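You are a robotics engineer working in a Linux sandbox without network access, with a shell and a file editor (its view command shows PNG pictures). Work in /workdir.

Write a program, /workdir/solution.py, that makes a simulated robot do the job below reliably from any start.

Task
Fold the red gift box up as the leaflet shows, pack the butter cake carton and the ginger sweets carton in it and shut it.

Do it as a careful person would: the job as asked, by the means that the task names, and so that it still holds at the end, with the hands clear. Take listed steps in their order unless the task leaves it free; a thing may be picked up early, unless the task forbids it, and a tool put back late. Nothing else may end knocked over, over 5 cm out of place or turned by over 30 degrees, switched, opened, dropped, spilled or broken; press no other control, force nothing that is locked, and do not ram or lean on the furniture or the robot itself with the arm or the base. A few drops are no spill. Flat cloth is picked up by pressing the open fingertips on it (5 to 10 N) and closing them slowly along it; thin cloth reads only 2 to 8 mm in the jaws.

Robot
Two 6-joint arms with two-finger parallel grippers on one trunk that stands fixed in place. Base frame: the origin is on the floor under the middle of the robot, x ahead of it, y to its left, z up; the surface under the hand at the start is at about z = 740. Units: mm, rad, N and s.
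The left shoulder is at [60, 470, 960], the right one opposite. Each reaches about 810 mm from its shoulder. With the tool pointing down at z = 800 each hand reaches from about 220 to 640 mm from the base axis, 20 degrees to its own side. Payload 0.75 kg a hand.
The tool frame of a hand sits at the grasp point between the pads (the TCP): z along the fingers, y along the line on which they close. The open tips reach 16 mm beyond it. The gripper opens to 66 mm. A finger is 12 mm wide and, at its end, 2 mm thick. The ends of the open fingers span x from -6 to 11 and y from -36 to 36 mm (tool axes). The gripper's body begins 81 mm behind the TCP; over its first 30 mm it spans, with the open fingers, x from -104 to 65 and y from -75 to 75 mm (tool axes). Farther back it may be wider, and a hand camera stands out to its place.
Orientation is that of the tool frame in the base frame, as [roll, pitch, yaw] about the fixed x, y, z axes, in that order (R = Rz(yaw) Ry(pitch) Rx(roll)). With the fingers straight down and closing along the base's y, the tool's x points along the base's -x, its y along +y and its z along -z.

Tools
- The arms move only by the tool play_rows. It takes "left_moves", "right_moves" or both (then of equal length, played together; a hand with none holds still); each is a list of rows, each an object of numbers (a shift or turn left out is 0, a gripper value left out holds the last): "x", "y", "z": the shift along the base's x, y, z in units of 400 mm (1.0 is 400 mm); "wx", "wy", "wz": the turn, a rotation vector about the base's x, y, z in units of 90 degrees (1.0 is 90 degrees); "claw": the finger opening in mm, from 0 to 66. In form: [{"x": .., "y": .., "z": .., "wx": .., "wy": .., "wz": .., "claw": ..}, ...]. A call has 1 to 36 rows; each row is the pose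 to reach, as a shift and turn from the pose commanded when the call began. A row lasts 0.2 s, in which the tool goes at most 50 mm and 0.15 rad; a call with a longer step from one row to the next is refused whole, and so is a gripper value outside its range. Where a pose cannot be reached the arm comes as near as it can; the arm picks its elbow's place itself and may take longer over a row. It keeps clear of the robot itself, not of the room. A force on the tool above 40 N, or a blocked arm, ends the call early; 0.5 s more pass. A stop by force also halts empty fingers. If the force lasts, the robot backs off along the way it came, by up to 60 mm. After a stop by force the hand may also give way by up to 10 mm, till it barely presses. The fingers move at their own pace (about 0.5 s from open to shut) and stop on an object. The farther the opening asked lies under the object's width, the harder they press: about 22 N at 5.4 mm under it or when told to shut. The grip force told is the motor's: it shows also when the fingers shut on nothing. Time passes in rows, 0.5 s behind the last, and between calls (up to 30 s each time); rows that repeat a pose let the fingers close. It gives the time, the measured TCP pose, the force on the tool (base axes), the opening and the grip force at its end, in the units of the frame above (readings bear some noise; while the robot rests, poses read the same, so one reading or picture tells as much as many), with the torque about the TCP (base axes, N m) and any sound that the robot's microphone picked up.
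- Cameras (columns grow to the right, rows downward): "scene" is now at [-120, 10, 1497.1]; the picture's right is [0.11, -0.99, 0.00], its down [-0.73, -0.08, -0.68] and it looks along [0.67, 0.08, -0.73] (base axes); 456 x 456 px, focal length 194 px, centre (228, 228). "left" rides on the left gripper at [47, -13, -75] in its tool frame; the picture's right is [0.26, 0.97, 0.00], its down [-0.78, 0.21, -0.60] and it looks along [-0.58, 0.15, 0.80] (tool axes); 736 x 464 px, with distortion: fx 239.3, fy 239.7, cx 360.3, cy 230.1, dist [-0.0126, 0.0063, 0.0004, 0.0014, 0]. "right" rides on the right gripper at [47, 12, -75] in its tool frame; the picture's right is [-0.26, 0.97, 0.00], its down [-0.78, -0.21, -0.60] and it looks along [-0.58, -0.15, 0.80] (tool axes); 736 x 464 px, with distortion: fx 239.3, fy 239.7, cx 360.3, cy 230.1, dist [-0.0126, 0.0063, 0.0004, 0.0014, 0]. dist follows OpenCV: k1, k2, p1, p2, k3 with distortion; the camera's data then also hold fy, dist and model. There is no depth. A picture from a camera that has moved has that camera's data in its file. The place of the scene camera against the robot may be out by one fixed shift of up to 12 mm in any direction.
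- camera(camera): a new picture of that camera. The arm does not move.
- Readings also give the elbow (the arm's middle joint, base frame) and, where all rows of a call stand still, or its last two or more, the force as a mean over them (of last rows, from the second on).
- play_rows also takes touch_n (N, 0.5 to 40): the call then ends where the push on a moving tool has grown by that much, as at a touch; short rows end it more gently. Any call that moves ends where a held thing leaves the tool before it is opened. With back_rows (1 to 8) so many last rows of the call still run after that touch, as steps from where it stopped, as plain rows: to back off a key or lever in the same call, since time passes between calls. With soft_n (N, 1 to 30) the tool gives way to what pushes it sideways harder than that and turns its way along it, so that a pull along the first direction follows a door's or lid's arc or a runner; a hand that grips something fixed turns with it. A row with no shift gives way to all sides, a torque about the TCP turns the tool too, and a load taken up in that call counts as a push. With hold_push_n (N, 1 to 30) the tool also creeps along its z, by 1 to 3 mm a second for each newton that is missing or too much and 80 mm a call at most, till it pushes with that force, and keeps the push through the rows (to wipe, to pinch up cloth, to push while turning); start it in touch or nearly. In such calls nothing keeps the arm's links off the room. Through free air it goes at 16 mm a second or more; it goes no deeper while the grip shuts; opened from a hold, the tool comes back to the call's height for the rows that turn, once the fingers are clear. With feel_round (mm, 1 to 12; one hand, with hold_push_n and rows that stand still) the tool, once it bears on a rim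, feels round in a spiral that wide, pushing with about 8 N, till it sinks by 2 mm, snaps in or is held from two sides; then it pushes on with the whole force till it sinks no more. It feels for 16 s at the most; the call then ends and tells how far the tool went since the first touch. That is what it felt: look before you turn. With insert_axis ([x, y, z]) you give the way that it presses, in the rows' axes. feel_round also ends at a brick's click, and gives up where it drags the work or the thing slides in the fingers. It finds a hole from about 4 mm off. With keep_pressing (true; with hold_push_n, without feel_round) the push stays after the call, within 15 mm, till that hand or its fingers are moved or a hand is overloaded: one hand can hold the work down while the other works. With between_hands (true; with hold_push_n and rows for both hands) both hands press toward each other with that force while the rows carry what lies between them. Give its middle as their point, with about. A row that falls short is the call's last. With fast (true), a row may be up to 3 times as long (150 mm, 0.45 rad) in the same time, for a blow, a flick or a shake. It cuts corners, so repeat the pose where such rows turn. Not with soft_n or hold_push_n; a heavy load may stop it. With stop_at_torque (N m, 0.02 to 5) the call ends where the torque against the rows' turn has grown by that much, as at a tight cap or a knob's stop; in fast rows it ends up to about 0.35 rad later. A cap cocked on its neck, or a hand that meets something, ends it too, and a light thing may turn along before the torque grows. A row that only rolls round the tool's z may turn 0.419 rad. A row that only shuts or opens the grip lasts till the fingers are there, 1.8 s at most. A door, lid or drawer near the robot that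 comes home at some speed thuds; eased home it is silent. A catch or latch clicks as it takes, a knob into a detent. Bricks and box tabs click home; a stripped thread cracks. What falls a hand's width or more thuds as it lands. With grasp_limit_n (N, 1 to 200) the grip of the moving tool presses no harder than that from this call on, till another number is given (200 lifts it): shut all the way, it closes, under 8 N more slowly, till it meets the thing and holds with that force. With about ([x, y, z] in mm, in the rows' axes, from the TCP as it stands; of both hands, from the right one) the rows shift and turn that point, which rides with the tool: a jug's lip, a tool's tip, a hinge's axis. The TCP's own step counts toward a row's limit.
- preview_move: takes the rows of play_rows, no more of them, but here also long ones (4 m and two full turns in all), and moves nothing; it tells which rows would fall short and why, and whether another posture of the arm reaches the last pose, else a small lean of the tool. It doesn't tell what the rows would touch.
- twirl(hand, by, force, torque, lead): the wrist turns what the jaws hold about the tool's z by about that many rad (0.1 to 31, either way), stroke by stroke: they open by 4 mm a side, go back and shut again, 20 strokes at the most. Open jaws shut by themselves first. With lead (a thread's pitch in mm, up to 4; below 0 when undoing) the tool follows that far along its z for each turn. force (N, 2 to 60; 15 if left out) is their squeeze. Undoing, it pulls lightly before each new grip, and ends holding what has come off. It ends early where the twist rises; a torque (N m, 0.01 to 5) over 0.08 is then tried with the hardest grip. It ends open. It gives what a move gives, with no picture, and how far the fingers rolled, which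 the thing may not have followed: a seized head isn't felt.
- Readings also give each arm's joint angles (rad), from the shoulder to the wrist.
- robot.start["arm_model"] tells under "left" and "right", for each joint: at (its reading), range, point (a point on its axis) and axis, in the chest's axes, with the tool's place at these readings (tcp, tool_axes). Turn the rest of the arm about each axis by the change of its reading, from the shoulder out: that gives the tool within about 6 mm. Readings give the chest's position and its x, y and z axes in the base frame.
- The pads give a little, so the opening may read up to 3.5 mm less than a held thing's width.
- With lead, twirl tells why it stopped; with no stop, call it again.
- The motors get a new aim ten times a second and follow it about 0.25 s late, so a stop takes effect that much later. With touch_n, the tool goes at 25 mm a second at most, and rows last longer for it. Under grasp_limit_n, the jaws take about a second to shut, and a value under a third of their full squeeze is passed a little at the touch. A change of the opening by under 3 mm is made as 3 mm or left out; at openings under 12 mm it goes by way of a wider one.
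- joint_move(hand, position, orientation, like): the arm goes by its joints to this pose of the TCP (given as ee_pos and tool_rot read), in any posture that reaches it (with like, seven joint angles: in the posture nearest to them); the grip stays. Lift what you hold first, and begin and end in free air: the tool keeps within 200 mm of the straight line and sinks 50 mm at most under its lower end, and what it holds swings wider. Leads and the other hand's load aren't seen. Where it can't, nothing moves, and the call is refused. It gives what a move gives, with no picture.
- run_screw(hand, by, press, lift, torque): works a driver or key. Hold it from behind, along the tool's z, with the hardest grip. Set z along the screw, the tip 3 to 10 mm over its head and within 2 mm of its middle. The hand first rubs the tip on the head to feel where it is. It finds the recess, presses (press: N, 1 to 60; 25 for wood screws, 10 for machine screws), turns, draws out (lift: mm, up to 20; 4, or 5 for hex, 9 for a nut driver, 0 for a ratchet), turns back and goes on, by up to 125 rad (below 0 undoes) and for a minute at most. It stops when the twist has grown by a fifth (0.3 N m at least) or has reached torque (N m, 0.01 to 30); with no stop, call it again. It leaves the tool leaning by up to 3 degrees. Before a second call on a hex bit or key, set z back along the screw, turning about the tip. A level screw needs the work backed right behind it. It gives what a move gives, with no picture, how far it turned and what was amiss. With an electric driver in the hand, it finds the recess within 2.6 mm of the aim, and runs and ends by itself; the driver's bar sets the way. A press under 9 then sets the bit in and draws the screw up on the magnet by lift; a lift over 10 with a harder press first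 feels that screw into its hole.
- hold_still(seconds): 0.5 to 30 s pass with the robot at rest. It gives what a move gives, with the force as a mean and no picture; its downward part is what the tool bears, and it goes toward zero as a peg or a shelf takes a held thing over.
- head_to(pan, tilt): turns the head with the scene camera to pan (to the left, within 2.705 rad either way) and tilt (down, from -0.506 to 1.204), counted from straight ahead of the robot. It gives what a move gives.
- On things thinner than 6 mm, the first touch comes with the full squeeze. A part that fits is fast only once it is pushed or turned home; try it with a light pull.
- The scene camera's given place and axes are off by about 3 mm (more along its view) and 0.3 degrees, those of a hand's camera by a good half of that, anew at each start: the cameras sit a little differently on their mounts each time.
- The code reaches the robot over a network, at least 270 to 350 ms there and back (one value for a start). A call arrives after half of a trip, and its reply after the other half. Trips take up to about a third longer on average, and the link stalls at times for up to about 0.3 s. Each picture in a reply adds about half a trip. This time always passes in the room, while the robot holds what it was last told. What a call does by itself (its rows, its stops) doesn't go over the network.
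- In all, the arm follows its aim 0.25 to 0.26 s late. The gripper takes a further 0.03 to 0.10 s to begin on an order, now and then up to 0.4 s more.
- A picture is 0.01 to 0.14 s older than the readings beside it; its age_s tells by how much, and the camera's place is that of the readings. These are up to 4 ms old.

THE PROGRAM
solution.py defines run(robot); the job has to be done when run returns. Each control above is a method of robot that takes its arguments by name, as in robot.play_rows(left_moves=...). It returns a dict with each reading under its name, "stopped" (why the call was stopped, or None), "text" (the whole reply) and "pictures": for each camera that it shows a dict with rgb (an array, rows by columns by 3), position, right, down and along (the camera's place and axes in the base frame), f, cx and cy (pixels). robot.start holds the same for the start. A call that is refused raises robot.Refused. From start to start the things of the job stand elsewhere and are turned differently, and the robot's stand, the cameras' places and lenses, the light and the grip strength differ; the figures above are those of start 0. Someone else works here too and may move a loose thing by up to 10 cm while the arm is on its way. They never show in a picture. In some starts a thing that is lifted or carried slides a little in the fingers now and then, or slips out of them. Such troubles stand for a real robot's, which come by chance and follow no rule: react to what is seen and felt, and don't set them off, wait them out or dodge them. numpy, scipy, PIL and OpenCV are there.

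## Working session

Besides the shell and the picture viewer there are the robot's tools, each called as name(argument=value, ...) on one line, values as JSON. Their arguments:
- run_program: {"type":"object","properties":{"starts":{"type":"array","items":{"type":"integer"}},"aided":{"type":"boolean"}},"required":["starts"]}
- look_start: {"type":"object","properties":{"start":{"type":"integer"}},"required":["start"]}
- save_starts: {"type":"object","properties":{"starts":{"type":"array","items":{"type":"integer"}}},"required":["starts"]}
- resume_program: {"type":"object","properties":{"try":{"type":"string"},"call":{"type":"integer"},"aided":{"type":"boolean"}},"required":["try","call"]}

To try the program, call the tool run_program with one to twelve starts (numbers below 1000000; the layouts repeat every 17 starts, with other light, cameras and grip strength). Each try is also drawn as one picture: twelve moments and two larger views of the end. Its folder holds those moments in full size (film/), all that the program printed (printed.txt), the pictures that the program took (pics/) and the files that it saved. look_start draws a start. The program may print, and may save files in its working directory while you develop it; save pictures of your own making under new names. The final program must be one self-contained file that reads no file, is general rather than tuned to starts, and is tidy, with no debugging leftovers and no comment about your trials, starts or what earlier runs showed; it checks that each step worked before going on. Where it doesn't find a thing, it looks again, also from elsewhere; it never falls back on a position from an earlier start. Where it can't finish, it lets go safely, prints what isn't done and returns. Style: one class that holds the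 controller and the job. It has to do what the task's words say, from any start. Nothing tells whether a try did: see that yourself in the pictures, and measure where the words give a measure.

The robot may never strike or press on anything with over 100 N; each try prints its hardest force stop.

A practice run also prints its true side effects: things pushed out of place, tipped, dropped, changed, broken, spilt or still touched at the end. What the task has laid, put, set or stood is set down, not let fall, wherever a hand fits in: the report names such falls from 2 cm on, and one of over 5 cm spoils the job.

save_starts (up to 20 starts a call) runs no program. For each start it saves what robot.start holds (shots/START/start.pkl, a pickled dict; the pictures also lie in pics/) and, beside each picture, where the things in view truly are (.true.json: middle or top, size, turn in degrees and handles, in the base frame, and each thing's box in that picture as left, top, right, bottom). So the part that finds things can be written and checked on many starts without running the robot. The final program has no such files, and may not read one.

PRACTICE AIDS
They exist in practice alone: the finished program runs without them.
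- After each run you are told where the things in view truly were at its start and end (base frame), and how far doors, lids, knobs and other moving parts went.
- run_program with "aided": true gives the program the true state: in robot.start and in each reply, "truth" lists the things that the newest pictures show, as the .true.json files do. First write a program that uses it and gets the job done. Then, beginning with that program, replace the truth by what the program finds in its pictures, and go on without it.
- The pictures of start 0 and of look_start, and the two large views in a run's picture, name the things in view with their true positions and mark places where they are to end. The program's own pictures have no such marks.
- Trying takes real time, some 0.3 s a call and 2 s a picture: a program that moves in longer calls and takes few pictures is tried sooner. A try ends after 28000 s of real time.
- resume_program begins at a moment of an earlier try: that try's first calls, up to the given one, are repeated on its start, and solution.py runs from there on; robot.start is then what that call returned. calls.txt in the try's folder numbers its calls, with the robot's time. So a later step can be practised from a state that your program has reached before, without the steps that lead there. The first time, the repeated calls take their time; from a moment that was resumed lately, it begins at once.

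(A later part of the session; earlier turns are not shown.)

```bash
cd /workdir; ls; ls src t dev; wc -l src/*; cat src/a_geometry.py
```

```text
__pycache__
dev
pics
runs
shots
solution.py
src
start0
t
dev:
ba.py
ba2.py
cal7.py
cam.py
dz.py
e1.py
e10.py
e11.py
e12.py
e13.py
e14.py
e15.py
e16.py
e17.py
e18.py
e19.py
e2.py
e20.py
e21.py
e22.py
e23.py
e24.py
e25.py
e26.py
e27.py
e28.py
e29.py
e3.py
e30.py
e31.py
e32.py
e33.py
e34.py
e35.py
e36.py
e37.py
e38.py
e39.py
e4.py
e5.py
e6.py
e7.py
e8.py
e9.py
fake.py
flat.py
geo.py
kin.py
lag.py
lib0.py
lib1.py
mk.sh
ops.py
opt.py
sheet.py
show.sh

src:
a_geometry.py
b_vision.py
c_motion.py

t:
common.py
devtail.py
ed.py
mk.sh
t1.py
t2.py
t3.py
t4.py
x1.py
  260 src/a_geometry.py
  199 src/b_vision.py
  180 src/c_motion.py
  639 total
"""Folds the red gift box, packs the two cartons in it and shuts it.

Lengths are in mm, forces in N, fold and hand angles in degrees, joint angles in rad.
Box frame: origin on the table under the middle of the box's floor, x to the box's right,
y toward the lid, z up. Moves are written for the left hand and mirrored for the right.
"""
import re
from collections import namedtuple
from functools import lru_cache, partial

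import cv2
import numpy as np
from scipy.optimize import least_squares
from scipy.spatial.transform import Rotation

TABLE = 740.0
HANDS = ("left", "right")
OTHER = {"left": "right", "right": "left"}
SIGN = {"left": -1, "right": 1}
UP = np.array([0.0, 0.0, 1.0])
NOTHING = np.zeros(3)


# ---------------------------------------------------------------- rotations

def cos_sin(degrees):
    return np.cos(np.radians(degrees)), np.sin(np.radians(degrees))


def rot_x(degrees):
    c, s = cos_sin(degrees)
    return np.array([[1, 0, 0], [0, c, -s], [0, s, c]])


def rot_y(degrees):
    c, s = cos_sin(degrees)
    return np.array([[c, 0, s], [0, 1, 0], [-s, 0, c]])


def rot_z(degrees):
    c, s = cos_sin(degrees)
    return np.array([[c, -s, 0], [s, c, 0], [0, 0, 1]])


def to_vector(matrix):
    return Rotation.from_matrix(matrix).as_rotvec()


def to_matrix(vector):
    return Rotation.from_rotvec(vector).as_matrix()


def aim(heading, tilt, roll=0):
    """Tool axes with the fingers leant from straight down toward a heading; at roll 0 the camera is underneath."""
    return rot_z(heading) @ rot_y(180 - tilt) @ rot_z(roll)


def blend(table, at):
    """Interpolates the rows of a table by its first column."""
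    table = np.array(table, float)
    return [np.interp(at, table[:, 0], column) for column in table.T[1:]]


# ---------------------------------------------------------------- the arms

SHOULDER = {"left": np.array([60.0, 470.0, 960.0]), "right": np.array([60.0, -470.0, 960.0])}
UPPER_ARM = np.array([59.55, 0.0, 300.0])
FOREARM = 300.0
WRIST_TO_TCP = 199.74
JOINT_MIN = np.radians([-175, -104, 20, -175, -105, -175])
JOINT_MAX = np.radians([175, 70, 178, 175, 126, 175])
STIFFNESS = np.array([90, 180, 270, 90, 70, 25.0])  # N m per rad
DEAD_BAND = np.radians([0.19, 1.04, 0.48, 0.22, 0.22, 0.24])  # friction leaves a joint this short of its command
DROOP = np.radians([0, 1.15, -0.24, 0, -0.04, 0])
DROOP_PER_NM = np.radians([0, 0, 0.2, 0.43, 0.38, 0.2])


def chain(hand, joints):
    """Points and axes of the six joints, the TCP and the tool axes."""
    links = (NOTHING, UPPER_ARM, FOREARM * UP, NOTHING, NOTHING, WRIST_TO_TCP * UP)
    point, frame, points, axes = SHOULDER[hand], np.eye(3), [], []
    for angle, about, link in zip(np.degrees(joints), (2, 1, 1, 2, 1, 2), links):
        points.append(point)
        axes.append(frame[:, about])
        frame = frame @ (rot_z if about == 2 else rot_y)(angle)
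        point = point + frame @ link
    return np.array(points), np.array(axes), point, frame


def forward(hand, joints):
    return chain(hand, joints)[2:]


def postures(hand, tcp, axes):
    """The two sets of joint angles that reach a tool pose."""
    wrist = tcp - axes[:, 2] * WRIST_TO_TCP - SHOULDER[hand]
    upper, crank = np.linalg.norm(UPPER_ARM), np.arctan2(UPPER_ARM[0], UPPER_ARM[2])
    elbow = np.arccos(np.clip((wrist @ wrist - upper ** 2 - FOREARM ** 2) / (2 * upper * FOREARM), -1, 1))
    swing = np.arctan2(wrist[1], wrist[0])
    lift = (np.arctan2(np.hypot(*wrist[:2]), wrist[2])
            - np.arctan2(FOREARM * np.sin(elbow), upper + FOREARM * np.cos(elbow)))
    rest = (rot_z(np.degrees(swing)) @ rot_y(np.degrees(lift + elbow))).T @ axes
    bend = np.arccos(np.clip(rest[2, 2], -1, 1))
    return [np.array([swing, lift - crank, elbow + crank, np.arctan2(s * rest[1, 2], s * rest[0, 2]),
                      s * bend, np.arctan2(s * rest[2, 1], -s * rest[2, 0])]) for s in (1, -1)]


def nearest_posture(hand, tcp, axes, joints):
    options = [q + np.round((joints - q) / (2 * np.pi)) * 2 * np.pi for q in postures(hand, tcp, axes)]
    return min(options, key=lambda q: np.abs(q - joints).sum())


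def joint_margin(joints):
    return min((joints - JOINT_MIN).min(), (JOINT_MAX - joints).min())


def weight_torque(hand, joints):
    points, axes, _, frame = chain(hand, joints)
    masses = ((0.8, (points[1] + 2 * points[2]) / 3, 1), (0.7, (points[2] + points[3]) / 2, 2),
              (0.85, points[3] + frame @ [-15, 0, 85], 5))
    return sum(-9.81e-3 * kg * np.cross(axes, centre - points)[:, 2] * (np.arange(6) <= last)
               for kg, centre, last in masses)


# ---------------------------------------------------------------- the hands

TIP = np.array([2.5, 0.0, 15.0])

# A hand's goal in the base frame: the tool point `pivot` lies at `point` and pushes with `force`.
Pose = namedtuple("Pose", "point axes claw pivot force")


def tcp_of(pose):
    return pose.point - pose.axes @ pose.pivot


def corners(xs, ys, zs):
    return np.array([(x, y, z) for x in xs for y in ys for z in zs], float)


def finger_section(claw, finger, depth, count=2):
    """Points across a finger (+1 or -1 on the tool's y) at some depth behind its tip."""
    low, high, pad, back = blend([(0, -2.5, 8.5, 0, 1), (48, -23, 20, 3, 21), (68, -31, 24, 3, 26),
                                  (90, -35, 25, 3, 26)], depth)
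    return corners(np.linspace(low, high, count), finger * (claw / 2 + np.linspace(pad, back, count)),
                   [TIP[2] - depth])


@lru_cache(maxsize=None)
def finger_points(claw, finger):
    """Points of one finger (or of both, with finger 0), counted from the fingertip."""
    sections = [finger_section(claw, f, depth, 5) for f in (1, -1) if finger in (0, f) for depth in range(0, 91, 3)]
    return np.vstack(sections) - TIP - [0, finger * claw / 2, 0]


def arm_hulls(hand, joints, claw):
    """Convex point sets that enclose the hand and the forearm."""
    points, axes, tcp, frame = chain(hand, joints)
    parts = [finger_points(round(claw), f) + TIP + [0, f * claw / 2, 0] for f in (1, -1)]
    parts += [corners((-35, 25), (-75, 75), (-100, -75)), corners((-35, 30), (-32, 32), (-230, -100)),
              corners((25, 66), (-28, 28), (-100, -68)), corners((-110, -35), (-21, 21), (-140, -95))]
    across = corners((-35, 35), (-35, 35), [0]) @ [axes[2], np.cross(axes[2], axes[3]), NOTHING]
    return [part @ frame.T + tcp for part in parts] + [np.vstack([points[2] + across, points[3] + across])]


# ---------------------------------------------------------------- the box

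HALF_CARD = 1.5
LID_HINGE, TUCK_HINGE, INNER_HINGE = 119.6, 229.6, 163.1

# A panel of the flat blank; its hinge lies `offset` from the middle along `outward`.
Panel = namedtuple("Panel", "parent outward offset outline")


def blank_panels():
    def across(parent, side, offset, half):
        return Panel(parent, np.array([0, side, 0]), offset, np.array(half + [(-x, y) for x, y in half[::-1]]))

    panels = {
        "floor": across(None, 0, 0, [(93.3, -56.5), (93.3, 56.5)]),
        "front": across("floor", -1, 56.5, [(4, -109.3), (9, -113.2), (11, -119.5), (90, -119.5), (90, -56.5)]),
        "back": across("floor", 1, 56.5, [(90, 56.5), (90, LID_HINGE)]),
        "lid": across("back", 1, LID_HINGE, [(82, LID_HINGE), (82, TUCK_HINGE)]),
        "tuck": across("lid", 1, TUCK_HINGE, [(76.8, TUCK_HINGE), (76.8, 267.4), (70.4, 278), (59.4, 283.6)]),
    }
    ear = [(90, 58), (137, 58), (141.8, 63), (141.8, 101), (117, 115), (90, 116.8)]
    wing = [(82, 122.5), (90, 123.3), (100.3, 127.1), (114.5, 138.7), (126.1, 153.7), (135, 167.8), (135, 202.3),
            (82, 221)]
    for side in HANDS:
        for name, parent, outline in (
                ("front ear", "front", [(x, -y) for x, y in ear[::-1]]),
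                ("back ear", "back", ear),
                ("outer", "floor", [(93.3, -56.6), (156.3, -56.6), (156.3, 56.6), (93.3, 56.6)]),
                ("top", f"{side} outer", [(156.3, -53.4), (INNER_HINGE, -53.4), (INNER_HINGE, 53.4), (156.3, 53.4)]),
                ("inner", f"{side} top", [(INNER_HINGE, -53.4), (223.4, -50.5), (223.4, 50.5), (INNER_HINGE, 53.4)]),
                ("wing", "lid", wing)):
            sign = SIGN[side]
            mirrored = np.array([(sign * x, y) for x, y in outline][::sign])
            panels[f"{side} {name}"] = Panel(parent, np.array([sign, 0, 0]), outline[0][0], mirrored)
    return panels


PANELS = blank_panels()
FOLDS = [name for name in PANELS if name != "floor"]


def folded(state):
    """Each panel's (axes, shift) from the flat blank; in the base frame if the state has x, y and yaw."""
    origin = [state["x"], state["y"], TABLE] if "x" in state else NOTHING
    places = {"floor": (rot_z(state.get("yaw", 0)), origin + HALF_CARD * UP)}
    for name in FOLDS:
        panel, angle = PANELS[name], state.get(name, 0)
        turn = rot_x(angle * panel.outward[1]) if panel.outward[1] else rot_y(-angle * panel.outward[0])
        axes, shift = places[panel.parent]
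        hinge = panel.outward * panel.offset
        places[name] = axes @ turn, shift + axes @ (hinge - turn @ hinge)
    return places


def outside(name, folds, x, y):
    """Where a point on the outer face of the flat blank lies after folding."""
    axes, shift = folded(folds)[name]
    return axes @ [x, y, -HALF_CARD] + shift


def against(name, folds, x, y, tool, claw=0, finger=0, gap=0):
    """The fingertip's place near (x, y) at which the finger just meets a panel's outer face, and the way it pushes."""
    axes, shift = folded(folds)[name]
    points = finger_points(round(claw), finger) @ tool.T @ axes + [x, y, 0]
    outline = PANELS[name].outline
    edges, spokes = np.roll(outline, -1, 0) - outline, points[:, None, :2] - outline
    over = (edges[:, 0] * spokes[..., 1] >= edges[:, 1] * spokes[..., 0]).all(1)
    return axes @ [x, y, -HALF_CARD - points[over, 2].max() - gap] + shift, axes[:, 2]


def box_shapes(state):
    return [PANELS[name].outline @ axes[:, :2].T + shift for name, (axes, shift) in folded(state).items()]


def rim_samples():
    """Points along all panel edges: the panel's number, the flat place and the flat outward normal."""
    samples = []
    for number, panel in enumerate(PANELS.values()):
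        for a, b in zip(panel.outline, np.roll(panel.outline, -1, 0)):
            length = np.linalg.norm(b - a)
            along, count = (b - a) / length, int((length - 4) / 4)
            samples += [(number, [*(a + along * (2 + (length - 4) * (i + 0.5) / count)), 0], [along[1], -along[0], 0])
                        for i in range(count)]
    return [np.array(column) for column in zip(*samples)]


RIM_PANEL, RIM_POINT, RIM_NORMAL = rim_samples()


def rim(state):
    """The edge samples' places and their panels' axes."""
    axes, shifts = (np.array(column)[RIM_PANEL] for column in zip(*folded(state).values()))
    return np.einsum("nij,nj->ni", axes, RIM_POINT) + shifts, axes
```

```bash
cd /workdir; cat src/b_vision.py; cat src/c_motion.py
```

```text
# ---------------------------------------------------------------- pictures

Camera = namedtuple("Camera", "lens position axes")

# What a picture says about a thing: its colour's strength, where it is, and where it surely is not.
View = namedtuple("View", "camera tint thing clear")


def camera_of(picture):
    u, _, v = np.linalg.svd(np.array([picture["right"], picture["down"], picture["along"]]).T)
    return Camera(picture, np.array(picture["position"], float), u @ v)


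def nudged(camera, change):
    return Camera(camera.lens, camera.position + change[:3], to_matrix(np.radians(change[3:])) @ camera.axes)


def difference(camera, other):
    return np.r_[camera.position - other.position, np.degrees(to_vector(camera.axes @ other.axes.T))]


def depth_of(camera, points):
    return (points - camera.position) @ camera.axes[:, 2]


def project(camera, points):
    lens, local = camera.lens, (points - camera.position) @ camera.axes
    x, y = (local[..., i] / np.maximum(local[..., 2], 2) for i in (0, 1))
    if "dist" in lens:
        k1, k2, p1, p2, k3 = lens["dist"]
        r = np.minimum(x * x + y * y, 5)
        gain = 1 + r * (k1 + r * (k2 + r * k3)) + 2 * np.clip(p1 * y + p2 * x, -0.02, 0.02)
        x, y = x * gain + p2 * r, y * gain + p1 * r
    return np.stack([lens["cx"] + lens["f"] * x, lens["cy"] + lens.get("fy", lens["f"]) * y], -1) - 0.5


def silhouette(camera, shapes, shrink=1):
    """Mask of convex point sets as a camera sees them."""
    height, width = camera.lens["rgb"].shape[:2]
    mask = np.zeros((height // shrink, width // shrink), np.uint8)
    points = np.vstack(shapes)
    pixels = np.round(((project(camera, points) + 0.5) / shrink - 0.5) * 16).astype(np.int32)
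    cuts = np.cumsum([len(shape) for shape in shapes])[:-1]
    for shape, ahead in zip(np.split(pixels, cuts), np.split(depth_of(camera, points) > 8, cuts)):
        if ahead.sum() > 2:
            cv2.fillConvexPoly(mask, cv2.convexHull(shape[ahead]), 1, shift=4)
    return mask


def grown(mask, pixels):
    return cv2.dilate(mask.astype(np.uint8), cv2.getStructuringElement(cv2.MORPH_ELLIPSE, (2 * pixels + 1,) * 2)) > 0


def sample(image, pixels, how=cv2.INTER_NEAREST):
    pixels = pixels.astype(np.float32)
    return cv2.remap(image.astype(np.float32), pixels[..., 0], pixels[..., 1], how)


def balanced(rgb):
    """The picture's channels, scaled so that the wooden table top reads 1 in each."""
    image = rgb.astype(np.float32)
    r, g, b = image.transpose(2, 0, 1)
    wood = (g > 60) & (r > 1.02 * g) & (r < 1.5 * g) & (b > 0.55 * g) & (b < 0.88 * g) & (r < 253)
    level = np.median(image[wood], 0) if wood.sum() > 500 else np.array([190, 160, 120], np.float32)
    return (image / level).transpose(2, 0, 1)


def card_view(camera, hidden):
    r, g, b = balanced(camera.lens["rgb"])
    redness = (r - g) / (r + g + 0.12)
    card = (redness > 0.24) & ~hidden
    return View(camera, r - g, card, (redness < 0.14) & (g > 0.22) & ~hidden)


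def misfit(views, shapes_of, shrink):
    """A cost of a state: the area where its shapes cover clear ground, less that where they cover the thing."""
    scores = []
    for view in views:
        scale = shrink if "dist" in view.camera.lens else 1
        score = view.clear.astype(np.float32) - view.thing
        size = (score.shape[1] // scale, score.shape[0] // scale)
        scores.append((view.camera, scale, cv2.resize(score, size, interpolation=cv2.INTER_AREA)))

    def cost(state):
        shapes = shapes_of(state)
        return sum(score[silhouette(camera, shapes, scale) > 0].sum() for camera, scale, score in scores)
    return cost


def descend(cost, state, steps, rounds=(1, 1, 0.5, 0.5, 0.25)):
    """Lowers a cost by trying steps of one value of the state after another."""
    best = cost(state)
    for scale in rounds:
        for key, step in steps.items():
            for trial in [{**state, key: state[key] + n * step * scale} for n in (-1, 1, -2, 2, -3, 3)]:
                value = cost(trial) if key not in PANELS or -30 <= trial[key] <= 135 else np.inf
                if value < best:
                    best, state = value, trial
    return state


def edge_offsets(view, pixels, normals, reach):
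    """How far along each normal the card's edge lies in the picture, and whether one was found."""
    steps = np.arange(-reach - 3, reach + 3.1, 0.5)
    line = pixels[:, None] + normals[:, None] * steps[:, None]
    card, clear = sample(view.thing, line) > 0, sample(view.clear, line) > 0
    tint = sample(view.tint, line, cv2.INTER_LINEAR)
    crossing = card[:, :-12] & card[:, 2:-10] & clear[:, 10:-2] & clear[:, 12:]
    fall = np.where(crossing, tint[:, 4:-8] - tint[:, 8:-4], -1) / (1 + (steps[6:-6] / (reach + 3)) ** 2)
    best, rows = fall.argmax(1), np.arange(len(pixels))
    profile = tint[rows[:, None], best[:, None] + np.arange(13)]
    inner, outer = profile[:, :2].mean(1, keepdims=True), profile[:, -2:].mean(1, keepdims=True)
    covered = np.clip((profile - outer) / np.maximum(inner - outer, 1e-3), -0.2, 1.2)
    return steps[best + 6] + (covered.sum(1) - 6.5) * 0.5, fall[rows, best] > 0


def edge_equations(view, camera, state, reach):
    """The outline samples found in a view: their numbers, places, pixel gradients and pixel misses."""
    points, axes = rim(state)
    facing = np.sign(((camera.position - points) * axes[..., 2]).sum(1))
    points = points + HALF_CARD * facing[:, None] * axes[..., 2]
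    outward = np.einsum("nij,nj->ni", axes, RIM_NORMAL)
    pixels = project(camera, points)
    slopes = np.stack([project(camera, points + step) - pixels for step in 0.1 * np.eye(3)], -1) / 0.1
    tangents = np.einsum("nij,nj->ni", slopes, np.cross(axes[..., 2], outward))
    normals = tangents[:, ::-1] * [1, -1] / (np.linalg.norm(tangents, axis=1, keepdims=True) + 1e-9)
    normals *= np.sign(np.einsum("ni,nij,nj->n", normals, slopes, outward))[:, None]
    covered = sample(silhouette(camera, box_shapes(state)), pixels[:, None] + normals[:, None] * [[2.5], [4], [-2.5]])
    offsets, found = edge_offsets(view, pixels, normals, reach)
    used = np.flatnonzero(found & (covered == [0, 0, 1]).all(1) & (depth_of(camera, points) > 30))
    return used, points[used], np.einsum("ni,nij->nj", normals, slopes)[used], offsets[used]


def fit_outline(views, guess, spread, camera_spread, reaches):
    """Fits the box's state and the cameras' poses to the card's outline.

    Returns the state, the cameras, and the information matrix of the fitted values and then the poses.
    """
    keys, state, cameras = list(spread), dict(guess), [view.camera for view in views]
    weight = 1 / np.r_[list(spread.values()), np.tile(np.repeat(camera_spread, 3), len(views))] ** 2
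    for reach in reaches:
        moved = np.concatenate([[state[key] - guess[key] for key in keys]]
                               + [difference(camera, view.camera) for camera, view in zip(cameras, views)])
        information, pull = np.diag(weight), -weight * moved
        origin = rim(state)[0]
        motions = [(rim({**state, key: state[key] + 0.1})[0] - origin) / 0.1 for key in keys]
        for number, (view, camera) in enumerate(zip(views, cameras)):
            span = reach if "dist" in camera.lens else max(2, reach // 3)
            used, points, gradients, misses = edge_equations(view, camera, state, span)
            rows, first = np.zeros((len(used), len(weight))), len(keys) + 6 * number
            for column, motion in enumerate(motions):
                rows[:, column] = (gradients * motion[used]).sum(1)
            rows[:, first:first + 6] = -np.c_[gradients, np.radians(np.cross(points - camera.position, gradients))]
            noise = 0.4 ** 2 + 0.5 ** 2 * (gradients ** 2).sum(1)
            trust = 0.25 / noise / (1 + misses ** 2 / (2 * noise + (span / 4) ** 2)) ** 2
            information += rows.T @ (rows * trust[:, None])
            pull += rows.T @ (trust * misses)
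        change = np.linalg.solve(information, pull)
        state.update({key: state[key] + step for key, step in zip(keys, change)})
        cameras = [nudged(camera, step) for camera, step in zip(cameras, change[len(keys):].reshape(-1, 6))]
    return state, cameras, information


def agreement(views, shapes):
    """The share of the shapes' visible area that shows the thing's colour, in the view where it is least."""
    masks = [silhouette(view.camera, shapes) > 0 for view in views]
    counts = [(view.thing[mask].sum(), view.clear[mask].sum()) for view, mask in zip(views, masks)]
    return min([right / (right + wrong) for right, wrong in counts if right + wrong > 40], default=0)


# A map of the table top from above.
CELL = 4
GROUND = np.stack(np.meshgrid(np.arange(120, 840, CELL), np.arange(-700, 700, CELL), [TABLE], indexing="ij"), -1)[:, :, 0]


def ground_mask(shapes):
    mask = np.zeros(GROUND.shape[:2], np.uint8)
    for shape in shapes:
        cells = (shape[:, 1::-1] - GROUND[0, 0, 1::-1]) / CELL
        cv2.fillConvexPoly(mask, cv2.convexHull(np.round(cells * 16).astype(np.int32)), 1, shift=4)
    return mask > 0


def search_table(view, shapes_of, state, yaws):
    """Finds the place and turn on the table at which a thing best explains a view from afar."""
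    pixels, eye = project(view.camera, GROUND), view.camera.position
    score = sample(view.thing, pixels) - sample(view.clear, pixels)
    anchor = np.array(GROUND.shape[:2]) // 2
    middle, found = GROUND[tuple(anchor)], []
    for yaw in yaws:
        shapes = shapes_of({**state, "x": middle[0], "y": middle[1], "yaw": yaw})
        stamp = ground_mask([eye + (s - eye) * (TABLE - eye[2]) / (s[:, 2:] - eye[2]) for s in shapes])
        match = cv2.filter2D(score, -1, stamp.astype(np.float32), anchor=(int(anchor[1]), int(anchor[0])),
                             borderType=cv2.BORDER_CONSTANT)
        x, y, _ = GROUND[np.unravel_index(match.argmax(), match.shape)]
        found.append((match.max(), x, y, yaw))
    return {**state, **dict(zip(("x", "y", "yaw"), max(found)[1:]))}


# ---------------------------------------------------------------- the job

def require(condition, problem):
    if not condition:
        raise RuntimeError(problem)


def between(a, b, share):
    """The pose part of the way from one to another, with the second one's pivot going straight."""
    start = tcp_of(a) + a.axes @ b.pivot
    axes = to_matrix(to_vector(b.axes @ a.axes.T) * share) @ a.axes
    return Pose(start + (b.point - start) * share, axes, a.claw + (b.claw - a.claw) * share, b.pivot,
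                a.force + (b.force - a.force) * share)


def corrected(camera, hand, joints, offsets):
    """A hand camera's true pose, given the arm's joint offsets and then those of the camera's mount."""
    tcp, axes = forward(hand, joints)
    mount = nudged(Camera(camera.lens, (camera.position - tcp) @ axes, axes.T @ camera.axes), offsets[6:])
    tcp, axes = forward(hand, joints + np.radians(offsets[:6]))
    return Camera(camera.lens, tcp + axes @ mount.position, axes @ mount.axes)


class GiftBoxJob:
    def __init__(self, robot):
        self.robot = robot
        self.reading = robot.start
        self.offsets = {"left": np.zeros(12), "right": np.zeros(12), "scene": np.zeros(6)}
        self.slack = {hand: np.zeros(6) for hand in HANDS}
        self.trim = {hand: np.zeros(6) for hand in HANDS}
        self.joints, self.command, self.goal = {}, {}, {}
        self.box = {**dict.fromkeys(FOLDS, 0.0), "x": 380.0, "y": 0.0, "yaw": -90.0}
        self.cartons = {}
        self.carrying = False
        self.clicks = 0
        self.take_stock()

    # ------------------------------------------------------------ moving the arms

    def read_joints(self, hand):
        sign = SIGN[hand]
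        return np.array(self.reading[f"{hand}_joint angles"])[[0, 1, 3, 4, 5, 6]] * [sign, 1, 1, sign, 1, sign]

    def true_joints(self, hand):
        return self.read_joints(hand) + np.radians(self.offsets[hand][:6])

    def opening(self, hand):
        return self.reading[f"{hand}_gripper_width"]

    def take_stock(self):
        """Takes the measured poses as commands and goals, as the robot does after a stop."""
        for hand in HANDS:
            self.command[hand] = (np.array(self.reading[f"{hand}_ee_pos"], float),
                                  Rotation.from_euler("xyz", self.reading[f"{hand}_tool_rot"]).as_matrix())
            self.joints[hand] = self.true_joints(hand)
            tcp, axes = forward(hand, self.joints[hand])
            self.goal[hand] = Pose(tcp + axes @ TIP, axes, self.opening(hand), TIP, NOTHING)

    def order(self, hand, joints, force=NOTHING):
        """The joint command that brings the soft, rubbing joints to the given angles and makes the tip push."""
        self.slack[hand] = np.clip(self.slack[hand] + (joints - self.joints[hand]) / np.radians(0.2), -1, 1)
        self.joints[hand] = joints
        points, axes, tcp, frame = chain(hand, joints)
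        push = np.cross(axes, tcp + frame @ TIP - points) @ force / 1000 / STIFFNESS
        droop = DROOP + DROOP_PER_NM * weight_torque(hand, joints)
        wanted = joints - np.radians(self.offsets[hand][:6]) + DEAD_BAND * self.slack[hand] - droop + self.trim[hand]
        return np.clip(wanted + push, JOINT_MIN + 0.005, JOINT_MAX - 0.005)

    def pose(self, hand, point, axes, claw=0, finger=0, force=NOTHING, reach=None):
        """A goal for a fingertip (0: between them) from the left hand's version in the box frame."""
        mirror = np.array([1, -SIGN[hand], 1])
        frame = rot_z(self.box["yaw"]) * [-SIGN[hand], 1, 1]
        pivot = TIP + [0, finger * (claw if reach is None else reach) / 2, 0]
        return Pose(frame @ point + [self.box["x"], self.box["y"], TABLE], frame @ axes * mirror, claw,
                    pivot * mirror, frame @ force)

    def go(self, hand, poses, pace=20, **options):
        """Moves a hand through poses, by `pace` mm a row at most; the other hand keeps its pose and its push."""
        rows = []
        for pose in poses:
            last = self.goal[hand]
            turn = np.linalg.norm(to_vector(pose.axes @ last.axes.T))
            count = int(max(np.linalg.norm(tcp_of(pose) - tcp_of(last)) / pace, turn / min(0.1, pace / 100))) + 1
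            for step in (between(last, pose, (i + 1) / count) for i in range(count)):
                joints = nearest_posture(hand, tcp_of(step), step.axes, self.joints[hand])
                if joint_margin(joints) < -0.1:
                    self.take_stock()
                    raise RuntimeError(f"the {hand} hand cannot reach")
                rows.append((*forward(hand, self.order(hand, joints, step.force)), step.claw))
            self.goal[hand] = pose
        self.play(hand, rows, options)
        goal = self.goal[hand]
        self.joints[hand] = nearest_posture(hand, tcp_of(goal), goal.axes, self.read_joints(hand))

    def play(self, hand, rows, options):
        interruptions = 0
        while rows:
            (tcp, axes), short = self.command[hand], []
            for (p, r), (q, s, claw) in zip([(tcp, axes)] + [row[:2] for row in rows], rows):
                turn = to_vector(s @ r.T)
                count = int(max(np.linalg.norm(q - p) / 48, np.linalg.norm(turn) / 0.145)) + 1
                short += [(p + (q - p) * f, to_matrix(turn * f) @ r, claw) for f in np.arange(1, count + 1) / count]
            numbers = [np.r_[(p - tcp) / 400, to_vector(r @ axes.T) / (np.pi / 2), np.clip(claw, 0, 66)].tolist()
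                       for p, r, claw in short[:36]]
            moves = [dict(zip(("x", "y", "z", "wx", "wy", "wz", "claw"), row)) for row in numbers]
            self.reading = self.robot.play_rows(**{f"{hand}_moves": moves}, **options)
            self.command[hand], rows = short[len(moves) - 1][:2], short[len(moves):]
            self.clicks += len(re.findall("heard:.*click", self.reading["text"]))
            if self.reading["stopped"]:
                goals, joints = dict(self.goal), dict(self.joints)
                self.take_stock()
                row = re.search(r"row (\d+)[^\n]*left the tool", self.reading["text"])
                interruptions += 1
                require(row and not self.carrying and interruptions < 6, f"the {hand} hand was stopped")
                self.go(OTHER[hand], [goals[OTHER[hand]]])
                self.goal, self.joints, rows = goals, joints, short[int(row[1]) - 1:]

    def settle(self, hand, within=1.5):
        """Takes out what is left of a hand's miss, in free air."""
        for _ in range(2):
            goal, joints = self.goal[hand], self.true_joints(hand)
            tcp, axes = forward(hand, joints)
            if np.linalg.norm(tcp + axes @ goal.pivot - goal.point) < within:
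                return
            miss = np.clip(self.joints[hand] - joints, -0.02, 0.02)
            self.trim[hand] += 0.7 * miss * (miss * self.slack[hand] > 0)
            self.joints[hand] = joints
            self.go(hand, [goal])

    def travel(self, hand, pose, onward=()):
        """Goes to a pose in free air by the joints, in the posture that best suits the poses to come."""
        def merit(joints):
            change, margins = np.abs(joints - self.joints[hand]).sum(), [joint_margin(joints), 0.15]
            for later in onward:
                joints = nearest_posture(hand, tcp_of(later), later.axes, joints)
                margins.append(joint_margin(joints))
            return min(margins) - 0.001 * change

        self.trim[hand] = np.zeros(6)
        self.swing(hand, max(postures(hand, tcp_of(pose), pose.axes), key=merit))
        claw, self.goal[hand] = self.goal[hand].claw, pose
        if abs(claw - pose.claw) > 3:
            self.go(hand, [pose])

    def swing(self, hand, target, splits=3):
        """A joint move, cut into pieces where the fingertips would stray from the straight line."""
        def tip(joints):
            tcp, axes = forward(hand, joints)
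            return tcp + axes @ TIP

        middle, line = (self.joints[hand] + target) / 2, (tip(self.joints[hand]) + tip(target)) / 2
        if splits and np.linalg.norm(tip(middle) - line) > 25:
            for _ in range(10):
                points, axes, _, _ = chain(hand, middle)
                slope = np.cross(axes, tip(middle) - points)[:3]
                middle[:3] += slope @ np.linalg.solve(slope.T @ slope + 400 * np.eye(3), line - tip(middle))
                middle = np.clip(middle, JOINT_MIN + 0.1, JOINT_MAX - 0.05)
            self.swing(hand, middle, splits - 1)
            self.swing(hand, target, splits - 1)
            return
        joints, sign = self.order(hand, target), SIGN[hand]
        tcp, axes = self.command[hand] = forward(hand, joints)
        try:
            self.reading = self.robot.joint_move(
                hand=hand, position=tcp.tolist(), orientation=Rotation.from_matrix(axes).as_euler("xyz").tolist(),
                like=np.insert(joints * [sign, 1, 1, sign, 1, sign], 2, 0).tolist())
            arrived = not self.reading["stopped"] and np.abs(self.read_joints(hand) - joints)[[0, 1, 2, 4]].max() < 0.2
        except self.robot.Refused:
            arrived = False
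        if not arrived:
            self.take_stock()
            raise RuntimeError(f"the {hand} arm did not get through")

    def shift(self, hand, by, pace=15):
        """Takes the push off a hand and moves it by a step given in the box frame, for the left hand."""
        goal = self.goal[hand]
        step = self.pose(hand, NOTHING, np.eye(3), force=by).force
        self.go(hand, [goal._replace(force=goal.force / 2), goal._replace(force=NOTHING),
                       goal._replace(point=goal.point + step, force=NOTHING)], pace)
```

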